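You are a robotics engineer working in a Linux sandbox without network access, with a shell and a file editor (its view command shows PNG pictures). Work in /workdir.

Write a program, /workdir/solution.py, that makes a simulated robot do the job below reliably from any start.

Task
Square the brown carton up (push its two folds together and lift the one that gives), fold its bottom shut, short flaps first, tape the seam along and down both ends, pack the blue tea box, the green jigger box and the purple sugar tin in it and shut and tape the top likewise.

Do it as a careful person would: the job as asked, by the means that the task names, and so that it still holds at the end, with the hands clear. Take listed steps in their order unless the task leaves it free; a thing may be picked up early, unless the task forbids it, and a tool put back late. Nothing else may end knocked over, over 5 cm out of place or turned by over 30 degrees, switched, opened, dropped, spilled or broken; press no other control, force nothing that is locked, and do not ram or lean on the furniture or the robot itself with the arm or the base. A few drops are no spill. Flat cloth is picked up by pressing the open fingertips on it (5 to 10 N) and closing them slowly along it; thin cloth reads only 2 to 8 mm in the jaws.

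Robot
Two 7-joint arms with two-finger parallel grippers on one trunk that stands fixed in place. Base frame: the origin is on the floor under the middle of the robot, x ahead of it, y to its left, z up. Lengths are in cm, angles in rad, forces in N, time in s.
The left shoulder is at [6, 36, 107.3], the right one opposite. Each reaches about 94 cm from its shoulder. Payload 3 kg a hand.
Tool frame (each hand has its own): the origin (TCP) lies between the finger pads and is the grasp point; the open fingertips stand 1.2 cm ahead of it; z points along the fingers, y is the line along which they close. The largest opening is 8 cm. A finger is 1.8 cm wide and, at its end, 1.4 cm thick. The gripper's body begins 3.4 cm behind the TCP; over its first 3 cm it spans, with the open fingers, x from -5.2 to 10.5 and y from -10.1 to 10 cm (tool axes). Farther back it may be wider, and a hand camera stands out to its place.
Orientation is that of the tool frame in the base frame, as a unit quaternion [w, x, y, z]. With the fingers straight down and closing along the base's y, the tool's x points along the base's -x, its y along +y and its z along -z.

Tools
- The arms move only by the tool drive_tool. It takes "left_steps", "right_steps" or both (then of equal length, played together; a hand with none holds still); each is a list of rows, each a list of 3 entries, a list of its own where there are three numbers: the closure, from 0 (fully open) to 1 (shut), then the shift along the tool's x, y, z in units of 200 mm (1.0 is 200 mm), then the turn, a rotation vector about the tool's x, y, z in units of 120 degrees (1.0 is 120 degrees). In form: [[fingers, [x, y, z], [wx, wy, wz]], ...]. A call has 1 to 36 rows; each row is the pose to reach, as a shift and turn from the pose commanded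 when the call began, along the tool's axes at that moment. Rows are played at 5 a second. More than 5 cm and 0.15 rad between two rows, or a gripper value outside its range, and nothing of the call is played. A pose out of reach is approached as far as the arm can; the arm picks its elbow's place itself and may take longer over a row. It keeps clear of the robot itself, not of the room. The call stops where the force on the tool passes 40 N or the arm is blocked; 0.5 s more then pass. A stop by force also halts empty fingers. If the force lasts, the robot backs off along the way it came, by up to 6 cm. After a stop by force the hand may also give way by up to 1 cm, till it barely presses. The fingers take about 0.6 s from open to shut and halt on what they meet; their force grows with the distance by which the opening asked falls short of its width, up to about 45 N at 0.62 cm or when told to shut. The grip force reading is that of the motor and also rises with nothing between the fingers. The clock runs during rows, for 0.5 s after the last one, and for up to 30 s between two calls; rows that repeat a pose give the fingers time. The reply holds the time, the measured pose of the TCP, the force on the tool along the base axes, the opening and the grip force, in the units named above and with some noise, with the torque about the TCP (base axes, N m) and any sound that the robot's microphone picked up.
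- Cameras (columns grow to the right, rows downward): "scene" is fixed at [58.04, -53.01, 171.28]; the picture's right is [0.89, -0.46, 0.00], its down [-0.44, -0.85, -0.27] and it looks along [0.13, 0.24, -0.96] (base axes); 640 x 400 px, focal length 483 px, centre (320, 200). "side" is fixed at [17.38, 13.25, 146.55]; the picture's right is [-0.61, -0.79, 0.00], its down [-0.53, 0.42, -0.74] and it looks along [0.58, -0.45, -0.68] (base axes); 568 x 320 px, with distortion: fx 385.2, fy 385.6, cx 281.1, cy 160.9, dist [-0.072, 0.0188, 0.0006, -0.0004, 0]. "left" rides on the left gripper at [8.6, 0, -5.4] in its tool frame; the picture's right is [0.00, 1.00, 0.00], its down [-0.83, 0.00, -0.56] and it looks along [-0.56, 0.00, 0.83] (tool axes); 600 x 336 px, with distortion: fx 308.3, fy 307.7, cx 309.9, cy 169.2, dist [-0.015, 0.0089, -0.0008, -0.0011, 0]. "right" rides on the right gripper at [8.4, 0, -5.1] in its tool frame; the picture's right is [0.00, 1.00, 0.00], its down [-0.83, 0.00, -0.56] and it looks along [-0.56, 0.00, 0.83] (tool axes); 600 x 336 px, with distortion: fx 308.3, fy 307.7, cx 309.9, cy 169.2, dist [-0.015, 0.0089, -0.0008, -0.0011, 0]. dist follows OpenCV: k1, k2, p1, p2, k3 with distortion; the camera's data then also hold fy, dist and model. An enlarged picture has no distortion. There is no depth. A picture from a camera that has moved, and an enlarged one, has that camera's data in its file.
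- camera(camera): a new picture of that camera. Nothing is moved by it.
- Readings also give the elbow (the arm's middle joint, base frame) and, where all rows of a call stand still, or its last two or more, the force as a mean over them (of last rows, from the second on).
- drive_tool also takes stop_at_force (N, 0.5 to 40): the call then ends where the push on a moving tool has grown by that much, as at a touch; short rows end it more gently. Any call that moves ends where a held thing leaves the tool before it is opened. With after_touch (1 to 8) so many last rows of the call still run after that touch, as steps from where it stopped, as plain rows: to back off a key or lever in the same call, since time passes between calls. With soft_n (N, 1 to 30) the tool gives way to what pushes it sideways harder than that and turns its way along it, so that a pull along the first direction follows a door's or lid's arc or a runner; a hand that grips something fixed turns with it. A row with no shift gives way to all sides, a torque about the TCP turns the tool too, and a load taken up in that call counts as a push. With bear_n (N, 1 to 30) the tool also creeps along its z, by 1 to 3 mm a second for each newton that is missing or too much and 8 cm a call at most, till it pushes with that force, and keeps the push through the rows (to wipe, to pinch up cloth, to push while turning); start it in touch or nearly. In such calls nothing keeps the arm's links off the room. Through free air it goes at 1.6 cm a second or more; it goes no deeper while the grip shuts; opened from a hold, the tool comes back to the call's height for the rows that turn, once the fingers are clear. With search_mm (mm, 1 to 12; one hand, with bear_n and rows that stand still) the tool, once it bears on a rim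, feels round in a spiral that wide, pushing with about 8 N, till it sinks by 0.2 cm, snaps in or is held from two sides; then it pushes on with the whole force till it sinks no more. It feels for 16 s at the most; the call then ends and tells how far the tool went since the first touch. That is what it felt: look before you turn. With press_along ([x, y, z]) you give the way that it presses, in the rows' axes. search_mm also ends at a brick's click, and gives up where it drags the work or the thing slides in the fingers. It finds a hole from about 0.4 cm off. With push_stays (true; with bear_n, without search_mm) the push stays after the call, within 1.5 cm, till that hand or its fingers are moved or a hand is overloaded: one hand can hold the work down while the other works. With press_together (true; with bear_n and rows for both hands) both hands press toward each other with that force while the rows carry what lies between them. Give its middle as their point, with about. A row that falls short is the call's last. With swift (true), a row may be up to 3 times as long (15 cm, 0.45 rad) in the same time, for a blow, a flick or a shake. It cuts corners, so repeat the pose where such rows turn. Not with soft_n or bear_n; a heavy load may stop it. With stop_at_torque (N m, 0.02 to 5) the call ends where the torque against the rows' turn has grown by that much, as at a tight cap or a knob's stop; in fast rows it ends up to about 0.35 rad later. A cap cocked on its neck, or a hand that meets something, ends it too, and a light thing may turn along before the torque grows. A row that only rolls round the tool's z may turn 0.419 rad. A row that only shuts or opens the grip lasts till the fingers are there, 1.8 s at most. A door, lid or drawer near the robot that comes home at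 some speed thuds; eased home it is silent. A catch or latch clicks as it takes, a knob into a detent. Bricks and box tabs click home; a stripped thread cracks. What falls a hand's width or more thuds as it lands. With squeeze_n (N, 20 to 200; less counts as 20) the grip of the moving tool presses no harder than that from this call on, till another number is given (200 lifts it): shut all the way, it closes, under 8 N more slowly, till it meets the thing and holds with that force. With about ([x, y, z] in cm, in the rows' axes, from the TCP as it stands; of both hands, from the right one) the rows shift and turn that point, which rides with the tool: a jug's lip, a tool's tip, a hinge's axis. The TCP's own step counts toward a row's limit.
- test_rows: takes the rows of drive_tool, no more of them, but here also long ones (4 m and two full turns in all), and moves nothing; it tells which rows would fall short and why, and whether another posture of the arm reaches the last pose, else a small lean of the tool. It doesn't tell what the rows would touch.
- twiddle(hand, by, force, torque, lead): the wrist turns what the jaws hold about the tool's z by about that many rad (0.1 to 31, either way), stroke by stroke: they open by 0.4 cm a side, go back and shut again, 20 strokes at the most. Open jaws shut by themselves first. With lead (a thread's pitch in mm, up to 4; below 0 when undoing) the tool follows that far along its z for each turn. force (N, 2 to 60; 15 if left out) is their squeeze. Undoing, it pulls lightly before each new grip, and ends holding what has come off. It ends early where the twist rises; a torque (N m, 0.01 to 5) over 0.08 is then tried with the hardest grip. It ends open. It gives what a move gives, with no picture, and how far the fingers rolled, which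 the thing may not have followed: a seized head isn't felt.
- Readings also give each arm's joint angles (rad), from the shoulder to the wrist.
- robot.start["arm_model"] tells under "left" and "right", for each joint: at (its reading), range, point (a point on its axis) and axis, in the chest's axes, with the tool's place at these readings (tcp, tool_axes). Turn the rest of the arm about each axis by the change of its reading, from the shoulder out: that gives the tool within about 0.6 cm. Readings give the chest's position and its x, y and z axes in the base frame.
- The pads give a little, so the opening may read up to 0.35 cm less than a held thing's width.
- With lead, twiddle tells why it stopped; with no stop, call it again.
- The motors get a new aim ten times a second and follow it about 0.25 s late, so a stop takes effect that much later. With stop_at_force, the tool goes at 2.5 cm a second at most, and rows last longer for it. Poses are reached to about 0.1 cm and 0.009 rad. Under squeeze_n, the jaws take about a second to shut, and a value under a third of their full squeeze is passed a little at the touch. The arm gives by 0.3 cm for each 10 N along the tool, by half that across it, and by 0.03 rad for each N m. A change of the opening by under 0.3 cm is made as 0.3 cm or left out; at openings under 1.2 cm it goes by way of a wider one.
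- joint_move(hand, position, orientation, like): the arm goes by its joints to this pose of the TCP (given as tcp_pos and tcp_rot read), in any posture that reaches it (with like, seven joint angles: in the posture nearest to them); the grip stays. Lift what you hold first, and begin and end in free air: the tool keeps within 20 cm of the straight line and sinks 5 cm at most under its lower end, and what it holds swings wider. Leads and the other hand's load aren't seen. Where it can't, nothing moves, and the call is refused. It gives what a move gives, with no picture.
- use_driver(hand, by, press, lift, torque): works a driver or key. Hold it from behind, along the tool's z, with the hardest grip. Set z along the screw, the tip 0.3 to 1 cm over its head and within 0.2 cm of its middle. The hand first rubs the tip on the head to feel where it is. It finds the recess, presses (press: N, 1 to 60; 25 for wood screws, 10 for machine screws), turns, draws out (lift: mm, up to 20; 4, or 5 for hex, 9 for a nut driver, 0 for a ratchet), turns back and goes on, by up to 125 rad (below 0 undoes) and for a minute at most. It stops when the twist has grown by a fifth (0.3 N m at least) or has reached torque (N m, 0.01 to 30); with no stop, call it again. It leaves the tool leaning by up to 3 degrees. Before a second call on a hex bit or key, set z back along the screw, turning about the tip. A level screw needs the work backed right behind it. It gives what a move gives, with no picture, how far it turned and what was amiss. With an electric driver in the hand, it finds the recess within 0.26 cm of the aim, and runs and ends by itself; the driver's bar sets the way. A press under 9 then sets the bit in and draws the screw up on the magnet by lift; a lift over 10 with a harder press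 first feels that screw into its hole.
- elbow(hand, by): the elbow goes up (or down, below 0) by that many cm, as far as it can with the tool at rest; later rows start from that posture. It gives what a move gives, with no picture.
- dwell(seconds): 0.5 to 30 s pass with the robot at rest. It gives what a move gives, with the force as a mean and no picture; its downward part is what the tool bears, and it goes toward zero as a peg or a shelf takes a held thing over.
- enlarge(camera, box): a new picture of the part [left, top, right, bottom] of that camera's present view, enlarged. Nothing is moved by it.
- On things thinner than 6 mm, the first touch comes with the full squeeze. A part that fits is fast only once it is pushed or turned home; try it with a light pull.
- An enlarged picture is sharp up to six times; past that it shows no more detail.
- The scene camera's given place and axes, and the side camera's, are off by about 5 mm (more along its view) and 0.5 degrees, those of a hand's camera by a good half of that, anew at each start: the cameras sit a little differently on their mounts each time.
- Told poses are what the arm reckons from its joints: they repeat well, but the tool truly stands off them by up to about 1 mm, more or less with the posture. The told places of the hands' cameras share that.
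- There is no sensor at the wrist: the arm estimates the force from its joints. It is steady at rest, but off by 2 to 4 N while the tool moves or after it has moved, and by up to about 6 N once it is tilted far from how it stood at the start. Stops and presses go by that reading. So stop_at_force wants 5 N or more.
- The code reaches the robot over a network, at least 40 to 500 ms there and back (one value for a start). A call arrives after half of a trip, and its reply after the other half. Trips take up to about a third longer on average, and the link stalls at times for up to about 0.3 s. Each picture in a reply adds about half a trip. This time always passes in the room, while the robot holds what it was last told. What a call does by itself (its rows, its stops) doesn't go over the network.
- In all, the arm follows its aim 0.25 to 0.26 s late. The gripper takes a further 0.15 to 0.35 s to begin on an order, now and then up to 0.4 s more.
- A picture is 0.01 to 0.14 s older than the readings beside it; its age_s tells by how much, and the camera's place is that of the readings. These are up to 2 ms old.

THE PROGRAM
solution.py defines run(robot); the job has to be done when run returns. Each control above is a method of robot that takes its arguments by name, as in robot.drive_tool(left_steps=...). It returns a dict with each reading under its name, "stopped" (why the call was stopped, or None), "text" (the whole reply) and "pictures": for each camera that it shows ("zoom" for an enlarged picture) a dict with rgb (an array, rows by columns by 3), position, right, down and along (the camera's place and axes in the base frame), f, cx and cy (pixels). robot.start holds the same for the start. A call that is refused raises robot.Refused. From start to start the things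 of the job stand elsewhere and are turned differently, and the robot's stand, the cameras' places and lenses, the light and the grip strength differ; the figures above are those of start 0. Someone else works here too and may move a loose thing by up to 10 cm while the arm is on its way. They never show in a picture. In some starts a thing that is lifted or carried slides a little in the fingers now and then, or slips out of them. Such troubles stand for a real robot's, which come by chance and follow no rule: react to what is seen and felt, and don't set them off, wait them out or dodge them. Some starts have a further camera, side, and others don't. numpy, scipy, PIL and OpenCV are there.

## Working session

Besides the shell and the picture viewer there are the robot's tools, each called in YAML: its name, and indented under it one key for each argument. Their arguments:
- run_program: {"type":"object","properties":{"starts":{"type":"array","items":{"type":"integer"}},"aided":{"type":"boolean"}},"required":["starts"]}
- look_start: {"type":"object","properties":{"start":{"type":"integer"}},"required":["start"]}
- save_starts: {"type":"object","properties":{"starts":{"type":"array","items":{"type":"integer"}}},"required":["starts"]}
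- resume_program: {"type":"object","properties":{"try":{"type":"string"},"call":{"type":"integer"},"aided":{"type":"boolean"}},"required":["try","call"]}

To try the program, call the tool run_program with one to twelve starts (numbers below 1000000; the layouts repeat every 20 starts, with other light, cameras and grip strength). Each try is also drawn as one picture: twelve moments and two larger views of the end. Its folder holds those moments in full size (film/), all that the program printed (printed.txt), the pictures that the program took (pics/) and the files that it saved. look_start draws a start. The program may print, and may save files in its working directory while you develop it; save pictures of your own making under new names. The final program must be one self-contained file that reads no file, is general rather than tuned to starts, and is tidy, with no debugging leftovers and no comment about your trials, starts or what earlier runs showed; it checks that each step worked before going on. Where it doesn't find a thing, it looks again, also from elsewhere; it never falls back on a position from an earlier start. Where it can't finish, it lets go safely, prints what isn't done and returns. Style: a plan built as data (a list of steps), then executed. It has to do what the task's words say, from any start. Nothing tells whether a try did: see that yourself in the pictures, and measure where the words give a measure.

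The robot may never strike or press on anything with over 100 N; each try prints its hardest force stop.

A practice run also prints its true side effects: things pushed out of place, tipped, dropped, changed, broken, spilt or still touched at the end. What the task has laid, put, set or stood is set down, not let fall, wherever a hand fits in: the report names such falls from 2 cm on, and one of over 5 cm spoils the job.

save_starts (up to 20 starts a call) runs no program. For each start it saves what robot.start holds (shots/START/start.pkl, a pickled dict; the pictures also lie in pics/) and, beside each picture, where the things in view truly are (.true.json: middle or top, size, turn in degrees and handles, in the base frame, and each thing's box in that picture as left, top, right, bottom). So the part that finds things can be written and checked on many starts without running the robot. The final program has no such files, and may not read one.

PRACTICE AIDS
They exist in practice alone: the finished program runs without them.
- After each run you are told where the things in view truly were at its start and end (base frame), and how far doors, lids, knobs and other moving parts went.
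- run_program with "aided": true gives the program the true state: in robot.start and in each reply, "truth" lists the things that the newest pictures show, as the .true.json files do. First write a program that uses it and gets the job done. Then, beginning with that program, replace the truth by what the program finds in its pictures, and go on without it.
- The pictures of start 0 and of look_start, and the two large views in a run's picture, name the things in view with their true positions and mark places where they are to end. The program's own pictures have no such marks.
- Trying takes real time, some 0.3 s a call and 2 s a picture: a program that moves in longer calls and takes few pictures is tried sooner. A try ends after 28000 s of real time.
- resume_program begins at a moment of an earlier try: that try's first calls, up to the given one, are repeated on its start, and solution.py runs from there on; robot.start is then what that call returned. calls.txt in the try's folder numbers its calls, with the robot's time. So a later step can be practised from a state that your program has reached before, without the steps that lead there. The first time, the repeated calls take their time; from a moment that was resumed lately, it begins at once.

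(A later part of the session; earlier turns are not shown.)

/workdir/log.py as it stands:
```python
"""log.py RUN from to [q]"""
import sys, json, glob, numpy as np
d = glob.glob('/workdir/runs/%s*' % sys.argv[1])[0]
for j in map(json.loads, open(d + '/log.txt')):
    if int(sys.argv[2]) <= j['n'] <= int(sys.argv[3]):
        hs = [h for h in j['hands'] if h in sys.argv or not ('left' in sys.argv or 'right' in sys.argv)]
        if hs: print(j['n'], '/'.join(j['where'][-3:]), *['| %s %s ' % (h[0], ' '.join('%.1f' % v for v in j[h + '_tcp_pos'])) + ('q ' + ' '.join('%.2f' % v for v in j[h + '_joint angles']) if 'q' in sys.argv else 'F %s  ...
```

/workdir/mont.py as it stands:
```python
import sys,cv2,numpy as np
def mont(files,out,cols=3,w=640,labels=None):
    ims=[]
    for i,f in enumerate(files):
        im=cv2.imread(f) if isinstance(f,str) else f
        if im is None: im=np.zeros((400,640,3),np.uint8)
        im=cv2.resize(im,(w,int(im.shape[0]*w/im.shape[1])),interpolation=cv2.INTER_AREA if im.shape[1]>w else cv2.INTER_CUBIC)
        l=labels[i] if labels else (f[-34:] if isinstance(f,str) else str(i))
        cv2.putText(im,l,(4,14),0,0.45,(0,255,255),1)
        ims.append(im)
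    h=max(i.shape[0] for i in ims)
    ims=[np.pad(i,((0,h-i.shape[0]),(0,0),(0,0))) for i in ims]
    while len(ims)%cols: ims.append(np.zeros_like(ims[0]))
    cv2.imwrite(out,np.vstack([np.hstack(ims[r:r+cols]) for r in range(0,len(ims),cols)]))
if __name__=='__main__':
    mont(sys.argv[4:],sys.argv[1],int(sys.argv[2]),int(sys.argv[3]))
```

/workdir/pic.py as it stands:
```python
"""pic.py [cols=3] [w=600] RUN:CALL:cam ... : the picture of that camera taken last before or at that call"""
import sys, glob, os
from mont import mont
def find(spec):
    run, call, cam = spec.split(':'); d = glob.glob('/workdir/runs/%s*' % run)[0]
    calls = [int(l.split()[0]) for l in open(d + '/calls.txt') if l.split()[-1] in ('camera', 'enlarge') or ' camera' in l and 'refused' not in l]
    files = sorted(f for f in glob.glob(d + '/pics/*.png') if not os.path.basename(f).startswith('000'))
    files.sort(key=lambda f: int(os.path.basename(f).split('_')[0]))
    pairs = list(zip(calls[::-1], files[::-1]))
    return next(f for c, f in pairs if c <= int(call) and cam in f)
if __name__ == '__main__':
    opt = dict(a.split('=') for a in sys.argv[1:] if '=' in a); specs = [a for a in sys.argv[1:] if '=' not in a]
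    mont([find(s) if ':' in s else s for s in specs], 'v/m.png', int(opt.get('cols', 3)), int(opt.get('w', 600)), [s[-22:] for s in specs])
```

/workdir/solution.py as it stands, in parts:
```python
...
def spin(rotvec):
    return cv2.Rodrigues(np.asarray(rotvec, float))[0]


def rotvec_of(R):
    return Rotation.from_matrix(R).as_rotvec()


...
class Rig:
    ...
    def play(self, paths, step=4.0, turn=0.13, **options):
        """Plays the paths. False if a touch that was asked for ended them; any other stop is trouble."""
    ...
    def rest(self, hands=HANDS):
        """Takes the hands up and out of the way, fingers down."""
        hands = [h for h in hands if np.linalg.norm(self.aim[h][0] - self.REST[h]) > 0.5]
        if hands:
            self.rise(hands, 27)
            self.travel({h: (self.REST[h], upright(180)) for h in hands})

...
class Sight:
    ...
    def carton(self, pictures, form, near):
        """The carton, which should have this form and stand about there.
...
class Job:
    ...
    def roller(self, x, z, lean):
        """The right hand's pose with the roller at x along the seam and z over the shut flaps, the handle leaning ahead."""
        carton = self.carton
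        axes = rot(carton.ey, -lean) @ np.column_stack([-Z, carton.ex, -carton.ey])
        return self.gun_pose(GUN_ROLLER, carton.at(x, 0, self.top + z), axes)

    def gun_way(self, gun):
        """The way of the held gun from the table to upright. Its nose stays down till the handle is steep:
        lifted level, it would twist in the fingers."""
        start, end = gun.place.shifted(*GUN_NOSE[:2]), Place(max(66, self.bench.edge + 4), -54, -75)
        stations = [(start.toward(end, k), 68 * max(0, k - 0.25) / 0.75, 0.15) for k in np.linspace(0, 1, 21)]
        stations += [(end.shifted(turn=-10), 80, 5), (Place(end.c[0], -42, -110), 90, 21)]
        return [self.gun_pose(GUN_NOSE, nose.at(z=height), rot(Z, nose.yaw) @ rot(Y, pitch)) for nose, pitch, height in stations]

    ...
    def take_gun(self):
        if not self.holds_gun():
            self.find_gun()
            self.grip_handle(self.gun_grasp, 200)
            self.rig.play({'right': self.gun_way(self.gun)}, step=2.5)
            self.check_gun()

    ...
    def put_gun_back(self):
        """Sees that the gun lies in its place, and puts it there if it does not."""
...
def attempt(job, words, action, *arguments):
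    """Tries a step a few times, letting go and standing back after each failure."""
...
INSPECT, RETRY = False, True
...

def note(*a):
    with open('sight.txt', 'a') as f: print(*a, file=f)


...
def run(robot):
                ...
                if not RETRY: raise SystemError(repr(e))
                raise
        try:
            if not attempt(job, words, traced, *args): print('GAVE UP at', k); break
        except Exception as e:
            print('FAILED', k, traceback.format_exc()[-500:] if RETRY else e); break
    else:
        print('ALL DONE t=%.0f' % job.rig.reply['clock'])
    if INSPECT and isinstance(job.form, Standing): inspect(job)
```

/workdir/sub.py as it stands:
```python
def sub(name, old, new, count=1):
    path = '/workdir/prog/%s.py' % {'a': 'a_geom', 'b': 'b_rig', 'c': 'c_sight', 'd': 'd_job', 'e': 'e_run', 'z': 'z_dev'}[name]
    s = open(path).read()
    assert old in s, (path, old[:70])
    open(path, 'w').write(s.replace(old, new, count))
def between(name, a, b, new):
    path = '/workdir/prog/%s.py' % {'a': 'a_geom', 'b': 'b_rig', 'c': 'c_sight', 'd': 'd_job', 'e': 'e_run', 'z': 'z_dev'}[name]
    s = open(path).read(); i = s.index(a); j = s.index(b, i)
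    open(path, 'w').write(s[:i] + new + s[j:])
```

```bash
cd /workdir && python3 - <<'E'
from sub import *
sub('z', "def note(*a):", '''def drops(job, robot, count):
    rig = job.rig; rng = np.random.default_rng(int(abs(job.carton.c[0]) * 1000))
    for i in range(count):
        try:
            job.take_gun(); way = job.gun_way(job.gun); kind = rng.choice(['down', 'down', 'far', 'back']); k = rng.uniform(0, 1)
            mix = lambda a, b, k: (a[0] + (b[0] - a[0]) * k, a[1] @ spin(rotvec_of(a[1].T @ b[1]) * k))
            a, b = {'down': (way[-1], way[-2]), 'far': (way[-1], job.roller(16, 1, 5)), 'back': (job.roller(-14, 6, 5), way[-1])}[kind]
            if kind == 'far': k *= 0.6
            if kind == 'back': rig.play({'right': [a]}); k = 0.4 + 0.6 * k
            rig.play({'right': [mix(a, b, max(0, k - .15)), (*mix(a, b, k), 0.3), (*mix(a, b, min(1, k + .15)), 0.3)]}, step=2.5)
            note('DROP', kind, round(k, 2), 'call', robot.n); rig.rest()
        except Trouble as e: note('  drop trouble', repr(e))
        def traced(job):
            try: job.put_gun_back()
            except Exception as e:
                import traceback; note('  TROUBLE', robot.n, repr(e), [f.name for f in traceback.extract_tb(e.__traceback__)][1:]); raise
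        if not attempt(job, 'recover', traced): print('drop', i, 'not recovered'); return
    print('all drops recovered')


def note(*a):''')
sub('z', "    if INSPECT and", "    if DROPS: drops(job, robot, DROPS)\n    if INSPECT and")
s = open('build').read().replace("s += '\\nINSPECT, RETRY = %r, %r' % ('inspect' in a, 'noretry' not in a)", "s += '\\nINSPECT, RETRY, DROPS = %r, %r, %d' % ('inspect' in a, 'noretry' not in a, int(opt.get('drops', 0)))")
open('build', 'w').write(s)
E
./build last=8 drops=6; tail -c 3000 solution.py | grep -n DROPS; grep -n "^INSPECT" solution.py
```

```text
43:    if DROPS: drops(job, robot, DROPS)
1694:INSPECT, RETRY, DROPS = False, True, 6
```

run_program:
  starts: [17,18,19,22]
  aided: true

```text
start 17: the program ran to its end; ended at 1065 s after 519 calls; force stops 3, the hardest at 41 N; side effects: none; picture: runs/072_start17/film.png
truly, at the start (base frame, cm): brown carton middle [76.9, -24.0, 74.2], turned -84.0 degrees; blue tea box middle [70.4, 6.1, 76.1], turned -34.0 degrees; brown carton inside top [72.5, -24.4, 80.8], turned -84.0 degrees; green jigger box middle [67.0, -6.3, 76.1], turned -176.0 degrees; purple sugar tin middle [81.1, 4.3, 76.0], turned -90.0 degrees; brown carton back bottom flap middle [69.8, -37.7, 75.0], turned to 0.0 degrees (shut 90.0, open 0.0); brown carton right bottom flap middle [70.5, -40.7, 74.4], turned to -0.0 degrees (shut 90.0, open 0.0); brown carton front bottom flap middle [68.6, -24.8, 74.2], turned to 0.0 degrees (shut 90.0, open 0.0); brown carton left bottom flap middle [68.7, -21.8, 74.8], turned to 0.0 degrees (shut 90.0, open 0.0); brown carton back wall middle [78.2, -36.9, 75.0], turned to 178.0 degrees (shut 90.0, open 0.0); brown carton left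 wall middle [76.6, -21.0, 74.8], turned to 2.0 degrees (shut 90.0, open 0.0); brown carton back top flap middle [86.5, -36.1, 75.0], turned to 0.0 degrees (shut 90.0, open 0.0); brown carton front top flap middle [85.3, -23.2, 74.2], turned to 0.0 degrees (shut 90.0, open 0.0); brown carton left top flap middle [84.6, -20.2, 74.8], turned to 0.0 degrees (shut 90.0, open 0.0); teal tape gun middle [75.0, -65.1, 76.9], turned 10.0 degrees
truly, at the end (base frame, cm): brown carton middle [64.7, -14.3, 85.6], turned -22.0 degrees; blue tea box middle [60.0, 25.1, 76.1], turned -90.0 degrees; brown carton inside top [67.1, -8.2, 90.1], turned -22.0 degrees; green jigger box middle [79.9, 25.1, 76.1], turned -90.0 degrees; purple sugar tin middle [69.9, 24.9, 76.0], turned 0.0 degrees; brown carton left wall middle [58.5, -4.7, 85.6], turned to 87.0 degrees (shut 90.0, open 0.0); brown carton left bottom flap middle [61.5, -6.0, 90.3], turned to 90.3 degrees (shut 90.0, open 0.0); brown carton front bottom flap middle [65.9, -11.3, 90.7], turned to 90.3 degrees (shut 90.0, open 0.0); teal tape gun middle [72.7, -25.1, 76.9], turned 168.0 degrees; brown carton back bottom flap middle [69.0, -5.3, 90.7], turned to 90.3 degrees (shut 90.0, open 0.0)
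truly, parts that move: brown carton back bottom flap turns from 90 (shut) to 0 (open) degrees: 0 at the start, 0 to 90.4 on the way, 90.3 at the end; brown carton right bottom flap turns from 90 (shut) to 0 (open) degrees: -0 at the start, -0 to 148.9 on the way, 90 at the end; brown carton front bottom flap turns from 90 (shut) to 0 (open) degrees: 0 at the start, -0.3 to 90.4 on the way, 90.3 at the end; brown carton left bottom flap turns from 90 (shut) to 0 (open) degrees: 0 at the start, 0 to 149.5 on the way, 90.3 at the end; brown carton back wall turns from 90 (shut) to 0 (open) degrees: 178 at the start, 45 to 178 on the way, 93 at the end; brown carton left wall turns from 90 (shut) to 0 (open) degrees: 2 at the start, 2 to 135 on the way, 87 at the end; brown carton back top flap turns from 90 (shut) to 0 (open) degrees: 0 at the start, -0.1 to 1.5 on the way, 1.5 at the end; brown carton front top flap turns from 90 (shut) to 0 (open) degrees: 0 at the start, -1.2 to 1.1 on the way, -1.1 at the end
step 1 call 15 ['shift', 'go', 'play', 'need']
set the things aside: a move was stopped: stopped in row 1 (left hand): the held thing left the tool; the commanded pose is now the measured one
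letting go: a move was stopped: stopped in row 1 (left hand): the held thing left the tool; the commanded pose is now the measured one
recover: a move was stopped: stopped in row 8 (right hand): the held thing left the tool; the commanded pose is now the measured one
recover: a move was stopped: stopped in row 3 (right hand): the force on the tool passed its limit at 40 N (the readings are from after the stop); the commanded pose is now the measured one
recover: a move was stopped: stopped in row 3 (right hand): the force on the tool passed its limit at 40 N (the readings are from after the stop); the commanded pose is now the measured one
recover: a move was stopped: stopped in row 3 (right hand): the force on the tool passed its limit at 41 N (the readings are from after the stop); the commanded pose is now the measured one
drop 1 not recovered

start 18: the program ran to its end; ended at 1185 s after 591 calls; force stops 0; side effects: none; picture: runs/072_start18/film.png
truly, at the start (base frame, cm): brown carton middle [67.6, -22.3, 74.2], turned -81.0 degrees; blue tea box middle [57.2, 2.2, 76.1], turned -108.0 degrees; brown carton inside top [63.2, -23.0, 80.8], turned -81.0 degrees; green jigger box middle [71.3, -1.7, 76.1], turned 124.0 degrees; purple sugar tin middle [90.4, 8.1, 76.0], turned 51.0 degrees; brown carton back bottom flap middle [61.2, -36.4, 75.0], turned to 0.0 degrees (shut 90.0, open 0.0); brown carton front bottom flap middle [59.3, -23.6, 74.2], turned to 0.0 degrees (shut 90.0, open 0.0); brown carton left bottom flap middle [59.2, -20.6, 74.8], turned to 0.0 degrees (shut 90.0, open 0.0); brown carton back wall middle [69.5, -35.2, 75.0], turned to 178.0 degrees (shut 90.0, open 0.0); brown carton left wall middle [67.1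, -19.4, 74.8], turned to 2.0 degrees (shut 90.0, open 0.0); brown carton back top flap middle [77.8, -33.9, 75.0], turned to 0.0 degrees (shut 90.0, open 0.0); brown carton left top flap middle [75.0, -18.2, 74.8], turned to 0.0 degrees (shut 90.0, open 0.0); brown carton front top flap middle [75.9, -21.1, 74.2], turned to 0.0 degrees (shut 90.0, open 0.0)
truly, at the end (base frame, cm): brown carton middle [64.5, -15.2, 85.6], turned -20.0 degrees; blue tea box middle [69.9, 24.8, 76.1], turned -90.0 degrees; brown carton inside top [66.8, -8.9, 90.1], turned -20.0 degrees; green jigger box middle [79.9, 25.0, 76.1], turned 90.0 degrees; purple sugar tin middle [60.0, 24.8, 76.0], turned 135.0 degrees; teal tape gun middle [68.7, -42.3, 82.7], turned 180.0 degrees; brown carton left wall middle [58.1, -5.7, 85.6], turned to 87.0 degrees (shut 90.0, open 0.0); brown carton front bottom flap middle [65.7, -12.1, 90.7], turned to 90.3 degrees (shut 90.0, open 0.0); brown carton left bottom flap middle [61.1, -7.0, 90.3], turned to 90.3 degrees (shut 90.0, open 0.0)
truly, parts that move: brown carton back bottom flap turns from 90 (shut) to 0 (open) degrees: 0 at the start, 0 to 90.4 on the way, 90.4 at the end; brown carton front bottom flap turns from 90 (shut) to 0 (open) degrees: 0 at the start, -0.3 to 90.4 on the way, 90.3 at the end; brown carton left bottom flap turns from 90 (shut) to 0 (open) degrees: 0 at the start, 0 to 148.5 on the way, 90.3 at the end; brown carton back wall turns from 90 (shut) to 0 (open) degrees: 178 at the start, 45 to 178 on the way, 93 at the end; brown carton left wall turns from 90 (shut) to 0 (open) degrees: 2 at the start, 2 to 135 on the way, 87 at the end; brown carton back top flap turns from 90 (shut) to 0 (open) degrees: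 0 at the start, 0 to 1.4 on the way, 1.4 at the end; brown carton left top flap turns from 90 (shut) to 0 (open) degrees: 0 at the start, 0 to 0 on the way, -0 at the end; brown carton front top flap turns from 90 (shut) to 0 (open) degrees: 0 at the start, 0 to 1.3 on the way, 0.6 at the end
step 1 call 18 ['hover', 'travel', 'play', 'need']
set the things aside: a move was stopped: stopped in row 7 (left hand): the held thing left the tool; the commanded pose is now the measured one
letting go: the purple sugar tin is not in the fingers
recover: the tape gun has turned over
recover: the tape gun has turned over
recover: the tape gun has turned over
drop 0 not recovered

start 19: the program crashed; ended at 2163 s after 1122 calls; force stops 1, the hardest at 40 N; side effects: kit tape gun was dropped, not set down; picture: runs/072_start19/film.png
truly, at the start (base frame, cm): brown carton middle [74.8, -17.2, 74.2], turned -140.0 degrees; blue tea box middle [64.1, 7.8, 76.1], turned 117.0 degrees; brown carton inside top [71.9, -13.8, 80.8], turned -140.0 degrees; green jigger box middle [76.0, 5.7, 76.1], turned 40.0 degrees; purple sugar tin middle [89.5, 7.0, 76.0], turned -50.0 degrees; brown carton back bottom flap middle [59.5, -19.2, 75.0], turned to 0.0 degrees (shut 90.0, open 0.0); brown carton back wall middle [64.9, -25.6, 75.0], turned to 178.0 degrees (shut 90.0, open 0.0); brown carton right bottom flap middle [57.4, -21.4, 74.4], turned to -0.0 degrees (shut 90.0, open 0.0); brown carton right wall middle [62.6, -27.5, 74.4], turned to 2.0 degrees (shut 90.0, open 0.0); brown carton back top flap middle [70.3, -32.0, 75.0], turned to 0.0 degrees (shut 90.0, open 0.0); brown carton right top flap middle [67.8, -33.6, 74.4], turned to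 -0.0 degrees (shut 90.0, open 0.0); brown carton front bottom flap middle [69.4, -10.8, 74.2], turned to 0.0 degrees (shut 90.0, open 0.0); brown carton left bottom flap middle [71.9, -9.1, 74.8], turned to 0.0 degrees (shut 90.0, open 0.0); brown carton left wall middle [77.1, -15.2, 74.8], turned to 2.0 degrees (shut 90.0, open 0.0); brown carton front top flap middle [80.2, -23.5, 74.2], turned to 0.0 degrees (shut 90.0, open 0.0); brown carton left top flap middle [82.3, -21.3, 74.8], turned to 0.0 degrees (shut 90.0, open 0.0)
truly, at the end (base frame, cm): brown carton middle [64.7, -15.3, 85.6], turned -20.0 degrees; blue tea box middle [60.0, 24.7, 76.1], turned 90.0 degrees; brown carton inside top [66.9, -9.0, 90.1], turned -20.0 degrees; green jigger box middle [80.0, 24.7, 76.1], turned 90.0 degrees; purple sugar tin middle [69.9, 24.9, 76.0], turned 41.0 degrees; brown carton back bottom flap middle [68.7, -6.0, 90.7], turned to 90.4 degrees (shut 90.0, open 0.0); brown carton left bottom flap middle [61.2, -7.1, 90.3], turned to 90.0 degrees (shut 90.0, open 0.0); brown carton back wall middle [69.8, -2.9, 85.6], turned to 93.0 degrees (shut 90.0, open 0.0); brown carton left wall middle [58.1, -5.8, 85.6], turned to 87.0 degrees (shut 90.0, open 0.0); teal tape gun middle [75.7, -45.7, 81.7], turned -173.0 degrees; brown carton front bottom flap middle [65.8, -12.1, 90.7], turned to 90.3 degrees (shut 90.0, open 0.0); brown carton back top flap middle [69.8, -3.0, 77.3], turned to 1.1 degrees (shut 90.0, open 0.0); brown carton right bottom flap middle [73.3, -11.1, 90.3], turned to 90.1 degrees (shut 90.0, open 0.0); brown carton left top flap middle [58.1, -5.8, 77.7], turned to 0.0 degrees (shut 90.0, open 0.0)
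truly, parts that move: brown carton back bottom flap turns from 90 (shut) to 0 (open) degrees: 0 at the start, 0 to 90.4 on the way, 90.4 at the end; brown carton back wall turns from 90 (shut) to 0 (open) degrees: 178 at the start, 45 to 178 on the way, 93 at the end; brown carton right bottom flap turns from 90 (shut) to 0 (open) degrees: -0 at the start, -0 to 149 on the way, 90.1 at the end; brown carton right wall turns from 90 (shut) to 0 (open) degrees: 2 at the start, 2 to 135 on the way, 87 at the end; brown carton back top flap turns from 90 (shut) to 0 (open) degrees: 0 at the start, 0 to 1.1 on the way, 1.1 at the end; brown carton right top flap turns from 90 (shut) to 0 (open) degrees: -0 at the start, -0.1 to -0 on the way, -0.1 at the end; brown carton front bottom flap turns from 90 (shut) to 0 (open) degrees: 0 at the start, -0.2 to 90.4 on the way, 90.3 at the end; brown carton left bottom flap turns from 90 (shut) to 0 (open) degrees: 0 at the start, 0 to 148.3 on the way, 90 at the end
recover: a move was stopped: stopped in row 6 (right hand): the force on the tool passed its limit at 40 N (the readings are from after the stop); the commanded pose is now the measured one
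recover: the tape gun does not stay where it is seen
recover: the tape gun has turned over
Traceback (most recent call last):
  File "solution.py", line 1821, in run
    if DROPS: drops(job, robot, DROPS)
              ~~~~~^^^^^^^^^^^^^^^^^^^
  File "solution.py", line 1754, in drops
    if not attempt(job, 'recover', traced): print('drop', i, 'not recovered'); return
           ~~~~~~~^^^^^^^^^^^^^^^^^^^^^^^^
  File "solution.py", line 1675, in attempt
    action(job, *arguments)
    ~~~~~~^^^^^^^^^^^^^^^^^
  File "solution.py", line 1751, in traced
    try: job.put_gun_back()
         ~~~~~~~~~~~~~~~~^^
  File "solution.py", line 1563, in put_gun_back
    self.gun = self.sight.search('tape gun', self.sight.gun, self.gun_home)
               ~~~~~~~~~~~~~~~~~^^^^^^^^^^^^^^^^^^^^^^^^^^^^^^^^^^^^^^^^^^^
  File "solution.py", line 659, in search
    found = finder(self.look(), *arguments)
  File "solution.py", line 1766, in finder
    DEBUG.clear(); t0 = time.process_time(); p = plain(self, pictures, *a); T = robot.truth; t = None
                                                 ~~~~~^^^^^^^^^^^^^^^^^^^^
  File "solution.py", line 695, in gun
    DEBUG.append(('gun', handle, roll, told, evidence.score(second) / evidence.score(gun)))
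                                             ~~~~~~~~~~~~~~~~~~~~~~~^~~~~~~~~~~~~~~~~~~~~
ZeroDivisionError: float division by zero

start 22: the program ran to its end; ended at 1582 s after 753 calls; force stops 0; side effects: none; picture: runs/072_start22/film.png
truly, at the start (base frame, cm): brown carton middle [67.5, -24.5, 74.2], turned -83.0 degrees; blue tea box middle [86.3, 6.5, 76.1], turned -134.0 degrees; brown carton inside top [63.0, -25.0, 80.8], turned -83.0 degrees; green jigger box middle [74.1, 1.0, 76.1], turned -15.0 degrees; purple sugar tin middle [88.2, -6.2, 76.0], turned -175.0 degrees; brown carton back bottom flap middle [60.6, -38.3, 75.0], turned to 0.0 degrees (shut 90.0, open 0.0); brown carton front bottom flap middle [59.1, -25.4, 74.2], turned to 0.0 degrees (shut 90.0, open 0.0); brown carton left bottom flap middle [59.2, -22.4, 74.8], turned to 0.0 degrees (shut 90.0, open 0.0); brown carton right bottom flap middle [61.3, -41.3, 74.4], turned to -0.0 degrees (shut 90.0, open 0.0); brown carton back wall middle [68.9, -37.4, 75.0], turned to 178.0 degrees (shut 90.0, open 0.0); brown carton left wall middle [67.1, -21.5, 74.8], turned to 2.0 degrees (shut 90.0, open 0.0); brown carton left top flap middle [75.1, -20.6, 74.8], turned to 0.0 degrees (shut 90.0, open 0.0); brown carton back top flap middle [77.3, -36.4, 75.0], turned to 0.0 degrees (shut 90.0, open 0.0); brown carton front top flap middle [75.8, -23.5, 74.2], turned to 0.0 degrees (shut 90.0, open 0.0)
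truly, at the end (base frame, cm): brown carton middle [65.0, -14.2, 85.6], turned -19.0 degrees; blue tea box middle [61.4, 25.4, 76.1], turned -89.0 degrees; brown carton inside top [67.1, -7.9, 90.1], turned -19.0 degrees; green jigger box middle [71.7, 25.6, 76.1], turned -92.0 degrees; purple sugar tin middle [81.7, 25.5, 76.0], turned -90.0 degrees; teal tape gun middle [68.4, -39.0, 82.7], turned 153.0 degrees; brown carton left wall middle [58.3, -4.8, 85.6], turned to 87.0 degrees (shut 90.0, open 0.0); brown carton left bottom flap middle [61.4, -6.0, 90.3], turned to 90.6 degrees (shut 90.0, open 0.0); brown carton front bottom flap middle [66.0, -11.1, 90.7], turned to 90.3 degrees (shut 90.0, open 0.0); brown carton back bottom flap middle [68.9, -4.9, 90.7], turned to 90.4 degrees (shut 90.0, open 0.0); brown carton back wall middle [70.0, -1.8, 85.6], turned to 93.0 degrees (shut 90.0, open 0.0)
truly, parts that move: brown carton back bottom flap turns from 90 (shut) to 0 (open) degrees: 0 at the start, 0 to 90.4 on the way, 90.4 at the end; brown carton front bottom flap turns from 90 (shut) to 0 (open) degrees: 0 at the start, -0.3 to 90.4 on the way, 90.3 at the end; brown carton left bottom flap turns from 90 (shut) to 0 (open) degrees: 0 at the start, 0 to 149.7 on the way, 90.6 at the end; brown carton right bottom flap turns from 90 (shut) to 0 (open) degrees: -0 at the start, -0 to 148 on the way, 90.1 at the end; brown carton back wall turns from 90 (shut) to 0 (open) degrees: 178 at the start, 45 to 178 on the way, 93 at the end; brown carton left wall turns from 90 (shut) to 0 (open) degrees: 2 at the start, 2 to 135 on the way, 87 at the end; brown carton left top flap turns from 90 (shut) to 0 (open) degrees: 0 at the start, 0 to 0 on the way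, 0 at the end; brown carton back top flap turns from 90 (shut) to 0 (open) degrees: 0 at the start, -0.3 to 0.9 on the way, 0.9 at the end
recover: the tape gun is not to be seen
recover: the tape gun is not to be seen
recover: the tape gun does not stay where it is seen
drop 1 not recovered
```

```bash
cd /workdir; for k in 17 18 19 22; do echo == $k; sed -n '/^DROP/,$p' runs/072_start$k/sight.txt | python3 -c "
import sys,re
last=None
for l in sys.stdin:
    l=l.rstrip()
    if 'TROUBLE' in l: print(re.sub(r'\[.*, (.*, .*, .*, .*, .*)\]',r'\1',l)[:150]); continue
    m=re.match(r'  #(\d+) gun (\S*) (None|\((\S+), (\S+), (\S+) deg\)) \[(.*?)\] ?(true \(.*?\))?',l)
    if not m: print(l[:60]); continue
    key=(m.group(2), m.group(4) and (round(float(m.group(4))/4),round(float(m.group(5))/4)))
    if key!=last and (m.group(4) or not last or last[1]): print(' ',m.group(1),m.group(2),m.group(3),m.group(7),m.group(8) or '')
    last=key
" | head -24; done
```

```text
== 17
DROP down 0.2 call 289
  294 0 (84.58, -43.22, 178.8 deg) 0.55 0.83 0.92 0.54 
  315 0 (68.25, -46.79, -181.0 deg) 0.50 0.77 0.91 0.41 
  341 0 (73.08, -56.97, -60.0 deg) 0.88 0.82 0.95 0.46 
  TROUBLE 353 Trouble('a move was stopped: stopped in row 8 (right hand): the held thing left the tool; the commanded pose is now the measured one') [
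  360 0 (60.39, -38.83, -118.0 deg) 0.70 0.71 0.89 0.45 
  393 0 (73.07, -56.88, -59.8 deg) 0.89 0.82 0.94 0.46 
  414 0 (75.22, -64.76, 12.2 deg) 0.90 0.74 0.96 0.55 
DROP back 0.52 call 431
  437  None -0.21 0.60 0.89 1.00 true (72.70, -25.10, 168.0 deg)
  453 0 (73.10, -24.88, 168.8 deg) 0.18 0.56 0.92 0.70 
  TROUBLE 461 Trouble('a move was stopped: stopped in row 3 (right hand): the force on the tool passed its limit at 40 N (the readings are from after 
  467  None -0.22 0.59 0.91 0.84 true (72.70, -25.10, 168.0 deg)
  482 0 (73.17, -24.86, 169.5 deg) 0.17 0.55 0.85 0.71 
  TROUBLE 489 Trouble('a move was stopped: stopped in row 3 (right hand): the force on the tool passed its limit at 40 N (the readings are from after 
  495  None -0.21 0.60 0.91 0.84 true (72.70, -25.10, 168.0 deg)
  510 0 (73.11, -24.85, 169.0 deg) 0.16 0.56 0.87 0.72 
  TROUBLE 517 Trouble('a move was stopped: stopped in row 3 (right hand): the force on the tool passed its limit at 41 N (the readings are from after 
== 18
DROP far 0.08 call 307
  312  None 0.07 -0.17 1.08 1.78 true (68.70, -42.30, 180.0 deg)
  328 -90 (70.98, -44.76, 160.5 deg) 0.57 0.68 1.02 0.68 
  333 -90 (70.19, -40.22, -154.0 deg) 0.12 0.67 1.03 0.40 
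  339  None 0.87 -0.32 0.98 0.87 true (68.70, -42.30, 180.0 deg)
  360 -90 (70.85, -44.69, -199.5 deg) 0.55 0.70 1.02 0.68 
  366 0 (65.52, -30.38, -99.5 deg) 0.60 0.49 1.04 0.69 
  TROUBLE 366 Trouble('the tape gun has turned over') 'topple_gun', 'close_in_on_gun', 'close_in', 'approach', 'need'
  372  None 0.30 0.61 1.02 0.83 true (68.70, -42.30, 180.0 deg)
  411 90 (68.31, -43.59, 162.0 deg) 0.78 0.49 0.98 0.57 
  416  None 0.08 0.70 1.03 0.39 true (68.70, -42.30, 180.0 deg)
  433 -90 (70.91, -44.72, 160.5 deg) 0.57 0.69 1.02 0.69 
  440  None 0.82 0.70 1.05 0.93 true (68.70, -42.30, 180.0 deg)
  463 -90 (70.91, -44.72, 160.5 deg) 0.55 0.69 1.02 0.68 
  470  None 0.81 0.70 1.04 0.93 true (68.70, -42.30, 180.0 deg)
  474 0 (65.47, -30.18, -100.0 deg) 0.60 0.48 1.04 0.68 
  TROUBLE 474 Trouble('the tape gun has turned over') 'topple_gun', 'close_in_on_gun', 'close_in', 'approach', 'need'
  480  None 0.32 0.56 1.02 0.89 true (68.70, -42.30, 180.0 deg)
  520 90 (68.36, -43.64, 160.8 deg) 0.77 0.43 0.97 0.57 
  525 -90 (70.15, -40.14, -154.2 deg) 0.12 0.69 1.03 0.40 
  531  None 0.88 -0.31 0.98 0.84 true (68.70, -42.30, 180.0 deg)
  553 -90 (70.88, -44.71, -199.8 deg) 0.56 0.69 1.02 0.69 
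  559  None 0.82 0.76 1.04 0.92 true (68.70, -42.30, 180.0 deg)
  582 -90 (70.87, -44.74, -199.0 deg) 0.55 0.69 1.02 0.68 
== 19
DROP back 0.75 call 262
  267 0 (73.88, -30.77, 164.8 deg) 0.65 0.50 0.95 0.33 
  272 0 (74.22, -30.80, 163.5 deg) 0.69 0.53 0.91 0.33 
  288 0 (68.25, -46.19, -181.8 deg) 0.52 0.69 0.91 0.40 
  315 0 (72.41, -56.43, -59.5 deg) 0.76 0.65 0.96 0.37 
  336 0 (74.63, -58.88, 11.0 deg) 0.78 0.64 0.96 0.42 
DROP far 0.15 call 352
  357 0 (89.11, -43.07, 142.5 deg) 0.59 0.72 0.95 0.42 
  TROUBLE 370 Trouble('a move was stopped: stopped in row 6 (right hand): the force on the tool passed its limit at 40 N (the readings are from after 
  387  None 0.08 0.84 0.76 0.51 true (89.50, -43.50, 141.0 deg)
  397 0 (89.03, -43.09, 141.5 deg) 0.58 0.68 0.96 0.36 
  403  None 0.09 0.84 0.76 0.52 true (89.50, -43.50, 141.0 deg)
  413 0 (88.90, -42.99, 142.5 deg) 0.58 0.68 0.95 0.36 
  419  None 0.10 0.84 0.78 0.52 true (89.50, -43.50, 141.0 deg)
  429 0 (88.90, -42.99, 142.5 deg) 0.58 0.68 0.95 0.36 
  435  None 0.08 0.84 0.78 0.53 true (89.50, -43.50, 141.0 deg)
  445 0 (88.90, -42.99, 142.5 deg) 0.59 0.68 0.95 0.36 
  451  None 0.07 0.85 0.77 0.52 true (89.50, -43.50, 141.0 deg)
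  461 0 (88.90, -42.99, 142.5 deg) 0.57 0.68 0.95 0.36 
  467  None 0.07 0.84 0.76 0.52 true (89.50, -43.50, 141.0 deg)
  477 0 (88.90, -42.99, 142.8 deg) 0.59 0.68 0.96 0.36 
  TROUBLE 477 Trouble('the tape gun does not stay where it is seen') 'take_gun', 'find_gun', 'pull_gun', 'close_in_on_gun', 'close_in'
  492  None 0.10 0.84 0.78 0.51 true (89.50, -43.50, 141.0 deg)
  502 0 (89.01, -43.04, 141.8 deg) 0.57 0.68 0.96 0.36 
== 22
DROP down 0.09 call 316
  321 0 (80.24, -39.00, 157.5 deg) 0.45 0.69 0.91 0.48 
  343 0 (68.94, -47.57, -192.2 deg) 0.53 0.74 0.95 0.42 
  369 0 (73.50, -56.97, -59.2 deg) 0.90 0.76 0.94 0.42 
  390 0 (81.10, -70.85, 5.8 deg) 0.79 0.73 0.95 0.65 
  401 0 (80.95, -69.86, 8.5 deg) 0.97 0.84 0.38 0.41 
DROP back 0.88 call 408
  414  None 0.15 0.56 1.07 0.88 true (68.40, -39.00, 153.0 deg)
  436 180 (92.70, -32.25, 0.0 deg) 0.54 0.34 1.05 0.71 
  442  None 0.10 0.60 1.06 0.63 true (68.40, -39.00, 153.0 deg)
  TROUBLE 482 Trouble('the tape gun is not to be seen') ['put_gun_back', 'take_gun', 'find_gun', 'search', 'need']
  508 180 (92.19, -31.19, 5.5 deg) 0.53 0.43 1.05 0.67 
  513  None 0.06 0.62 1.06 0.63 true (68.40, -39.00, 153.0 deg)
  TROUBLE 553 Trouble('the tape gun is not to be seen') ['put_gun_back', 'take_gun', 'find_gun', 'search', 'need']
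  579 180 (91.92, -31.80, 3.2 deg) 0.55 0.38 1.04 0.64 
  590  None -0.86 0.93 1.06 6.43 true (68.40, -39.00, 153.0 deg)
  617 180 (91.54, -31.77, 3.2 deg) 0.56 0.28 1.05 0.69 
  623  None -0.58 0.88 0.99 4.49 true (68.40, -39.00, 153.0 deg)
  649 180 (91.95, -31.69, 3.8 deg) 0.56 0.29 1.05 0.71 
  655  None -0.83 0.58 1.08 -0.14 true (68.40, -39.00, 153.0 deg)
  681 180 (91.69, -31.50, 3.8 deg) 0.56 0.27 1.05 0.69 
  687  None 0.05 0.79 0.93 -0.84 true (68.40, -39.00, 153.0 deg)
  713 180 (92.27, -31.85, 2.5 deg) 0.55 0.29 1.05 0.70 
  719  None -0.51 0.87 0.92 47.18 true (68.40, -39.00, 153.0 deg)
```

```bash
cd /workdir && python3 pic.py 072_start18:312:scene 072_start18:312:right 072_start18:328:right 072_start22:414:scene 072_start22:414:right 072_start22:430:right 072_start19:357:scene 072_start19:387:right 072_start17:437:scene cols=3 w=600; python3 log.py 072_start19 362 371; python3 log.py 072_start17 458 461
```

```text
363 approach/hover/travel | r 85.2 -41.4 96.1 F -2 -2 1 w2.41  
364 close_in/approach/hover | r 85.2 -41.4 87.0 F 0 1 2 w2.41  
369 take_gun/find_gun/pull_gun | r 85.8 -41.5 82.4 F -1 -0 -1 w2.41  
370 take_gun/find_gun/pull_gun | r 85.8 -41.5 81.0 F -0 -1 2 w2.41  stopped in row 6 (right hand): the force on the to
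371 let_go/rest/rise | r 84.3 -41.4 101.0 F -2 -0 0 w2.41  
459 approach/hover/travel | r 69.4 -24.7 96.0 F 1 0 1 w2.39  
461 close_in/approach/hover | r 69.3 -24.7 87.4 F 0 -1 2 w2.39  stopped in row 3 (right hand): the force on the to
```

View /workdir/v/m.png

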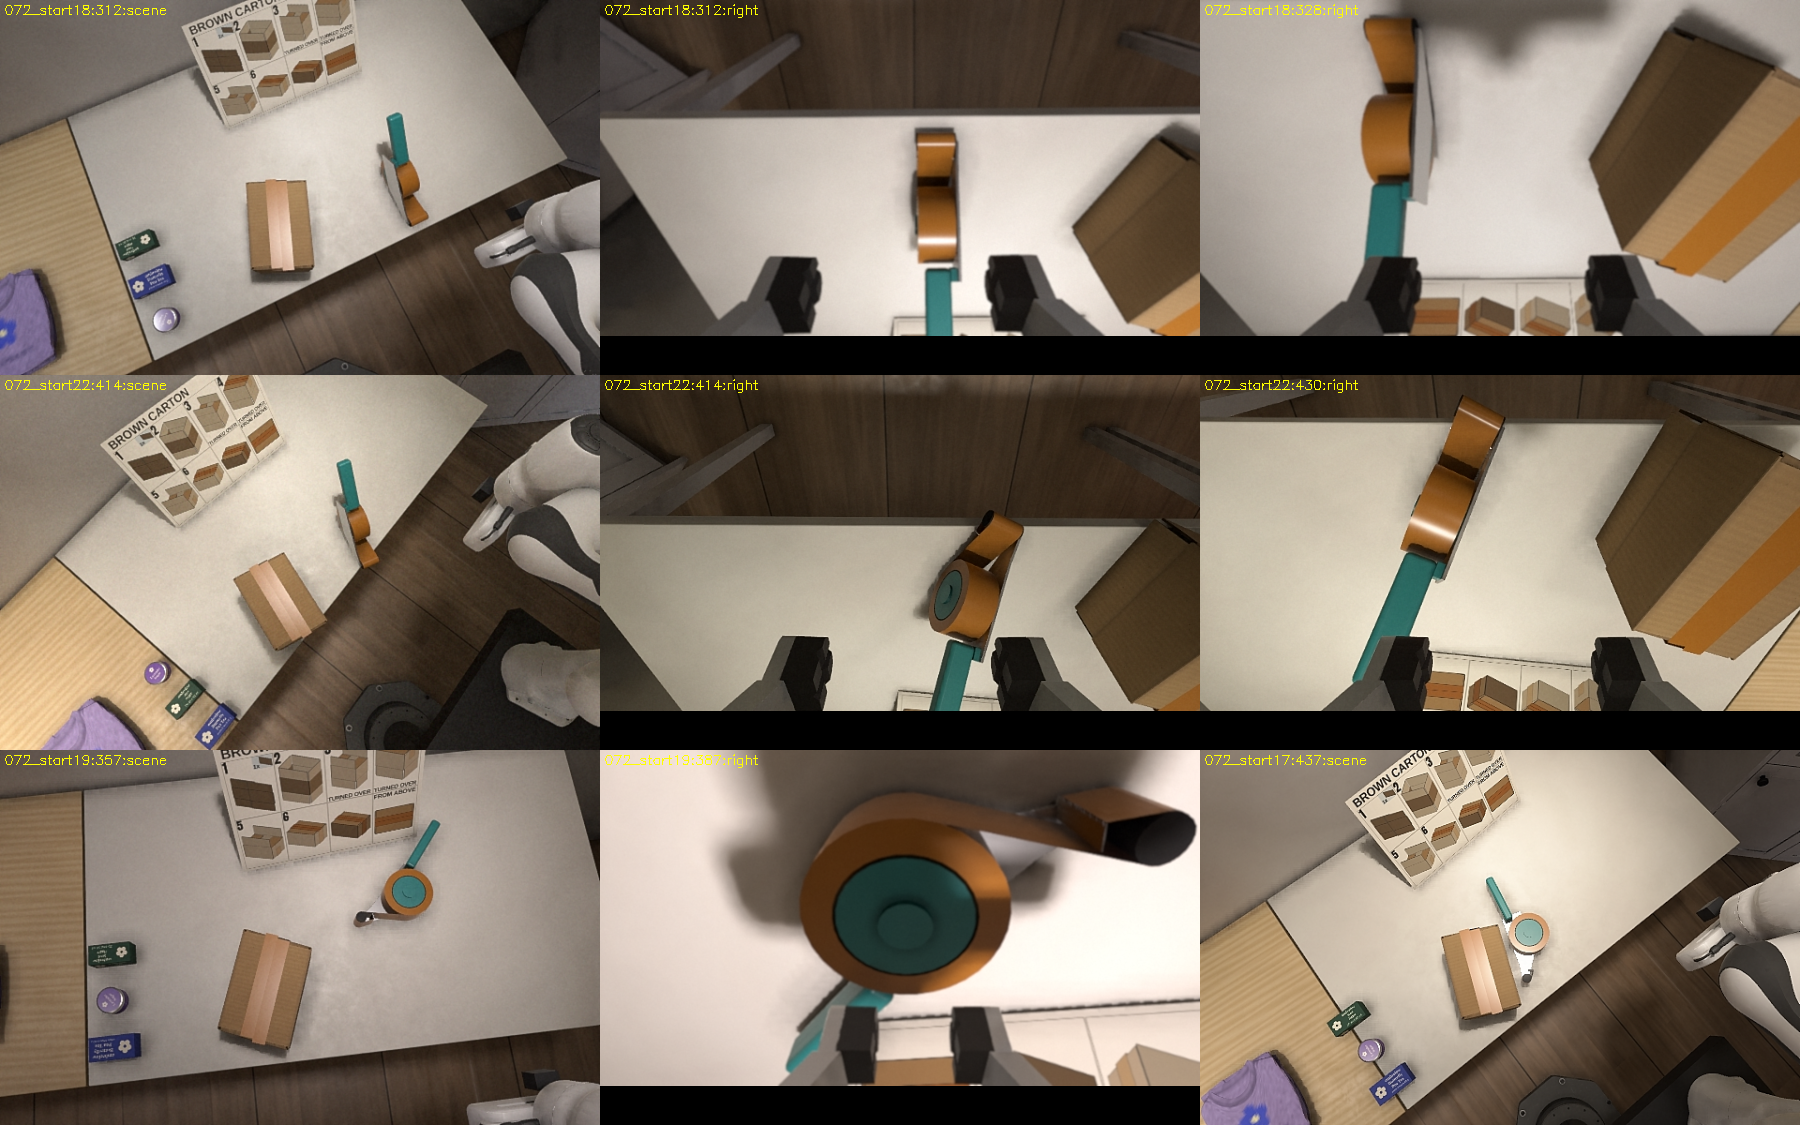

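```bash
cd /workdir && sed -n '/#502/,$p' runs/072_start19/sight.txt | grep -v "gun  None" | cut -c1-120 | awk 'NR<3 || /DROP|TROUBLE|drop/ || NR%2==0' | head -40; tail -3 runs/072_start19/sight.txt | cut -c1-140; python3 pic.py 072_start19:1120:scene 072_start19:1120:right cols=2 w=600
```

```text
  #502 gun 0 (89.01, -43.04, 141.8 deg) [0.57 0.68 0.96 0.36]    2.5s
  #508 gun 0 (89.36, -43.09, 145.2 deg) [0.10 0.84 0.79 0.52] err -0.1 +0.4 +4 reck -0.5 +0.5 +1  3.6s
  #525 gun 0 (71.25, -46.04, 165.2 deg) [0.96 0.82 0.75 0.79] err +0.3 +0.5 -1 reck -0.1 +0.4 +0  3.0s
  #551 gun 0 (72.71, -56.71, -60.2 deg) [0.98 0.90 0.59 0.53] err +0.1 +0.3 -0 reck -0.1 +0.4 +0  3.2s
  #571 gun 0 (74.86, -59.32, 10.8 deg) [0.73 0.63 0.95 0.26] err -0.1 +0.4 +1 reck -0.4 +0.5 +0  2.5s
DROP back 0.72 call 583
  #594 gun 0 (86.48, -37.92, 144.8 deg) [0.51 0.73 0.94 0.36]    2.7s
  #611 gun 0 (69.80, -47.52, 162.2 deg) [0.62 0.66 0.91 0.37] err -0.1 +0.4 +0 reck +16.9 +10.0 -14  4.0s
  #638 gun 0 (72.39, -56.47, -59.8 deg) [0.79 0.64 0.94 0.35] err -0.1 +0.4 +0 reck -2.4 +9.4 +41  3.1s
  #659 gun 0 (74.47, -59.10, 10.5 deg) [0.78 0.65 0.95 0.43]    2.7s
  #670 gun 0 (74.77, -59.46, 10.5 deg) [0.99 0.78 0.53 0.39] err -0.1 +0.2 -0 reck -0.0 +0.5 +0  2.9s
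DROP down 0.71 call 675
  #681 gun 0 (61.79, -42.51, -169.2 deg) [0.56 0.61 0.97 0.52] err -0.0 +0.5 +1 reck +13.0 -16.7 +0  4.3s
  #693 gun 0 (61.90, -42.58, -170.0 deg) [0.95 0.81 0.85 0.84] err +0.1 +0.4 +0 reck -0.1 +0.6 +0  3.0s
  #720 gun 0 (72.83, -56.91, -59.8 deg) [0.98 0.92 0.57 0.53] err +0.1 +0.4 +0 reck -0.2 +0.6 +0  2.9s
  #740 gun 0 (74.80, -59.25, 10.5 deg) [0.73 0.63 0.97 0.26] err -0.2 +0.4 +0 reck -0.4 +0.7 +1  2.5s
DROP down 0.75 call 751
  #762 gun -90 (62.01, -50.23, -163.8 deg) [0.68 0.81 0.99 0.78] err -1.1 +0.6 -2 reck -0.3 +0.6 +2  2.7s
  #794 gun -90 (62.77, -50.34, -159.2 deg) [0.57 0.62 0.95 0.28] err -0.3 +0.5 +3 reck -0.3 +0.5 +3  2.4s
  #808 gun 0 (56.94, -37.09, -187.2 deg) [0.84 0.64 0.94 0.34] err +0.1 +0.6 -1 reck +6.2 -12.7 +33  5.5s
  #834 gun 0 (72.54, -56.78, -60.0 deg) [0.79 0.64 0.94 0.36] err -0.2 +0.5 +0 reck -15.7 +20.0 +53  3.7s
  #854 gun 0 (74.40, -59.18, 11.0 deg) [0.78 0.63 0.96 0.43]    2.6s
  #865 gun 0 (74.82, -59.45, 11.0 deg) [0.99 0.77 0.54 0.40] err -0.2 +0.3 +0 reck -0.2 +0.4 +0  2.9s
DROP back 0.97 call 871
  #916 gun 90 (76.67, -46.74, -188.0 deg) [0.12 0.65 1.02 0.15] err +1.0 -1.0 -15 reck -0.9 -14.0 +4  3.3s
  #974 gun -90 (73.74, -44.51, -138.2 deg) [0.83 0.41 0.93 0.73] err -2.0 +1.2 +35 reck +0.8 -0.6 -15  2.7s
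  #1033 gun -90 (73.89, -44.49, -138.5 deg) [0.82 0.41 0.95 0.71] err -1.8 +1.2 +34 reck +0.6 -0.7 -16  3.1s
  TROUBLE 1086 Trouble('the tape gun has turned over') ['put_gun_back', 'take_gun', 'find_gun', 'topple_gun', 'close_in_
  TROUBLE 1122 ZeroDivisionError('float division by zero') ['put_gun_back', 'search', 'finder', 'gun']
  #1111 gun  None [-0.44 0.64 1.02 0.00] true (75.70, -45.70, -173.0 deg) reck -0.9 -14.0 +4  5.1s
  #1117 gun  None [-0.04 0.56 1.01 0.82]    5.9s
  TROUBLE 1122 ZeroDivisionError('float division by zero') ['put_gun_back', 'search', 'finder', 'gun']
```

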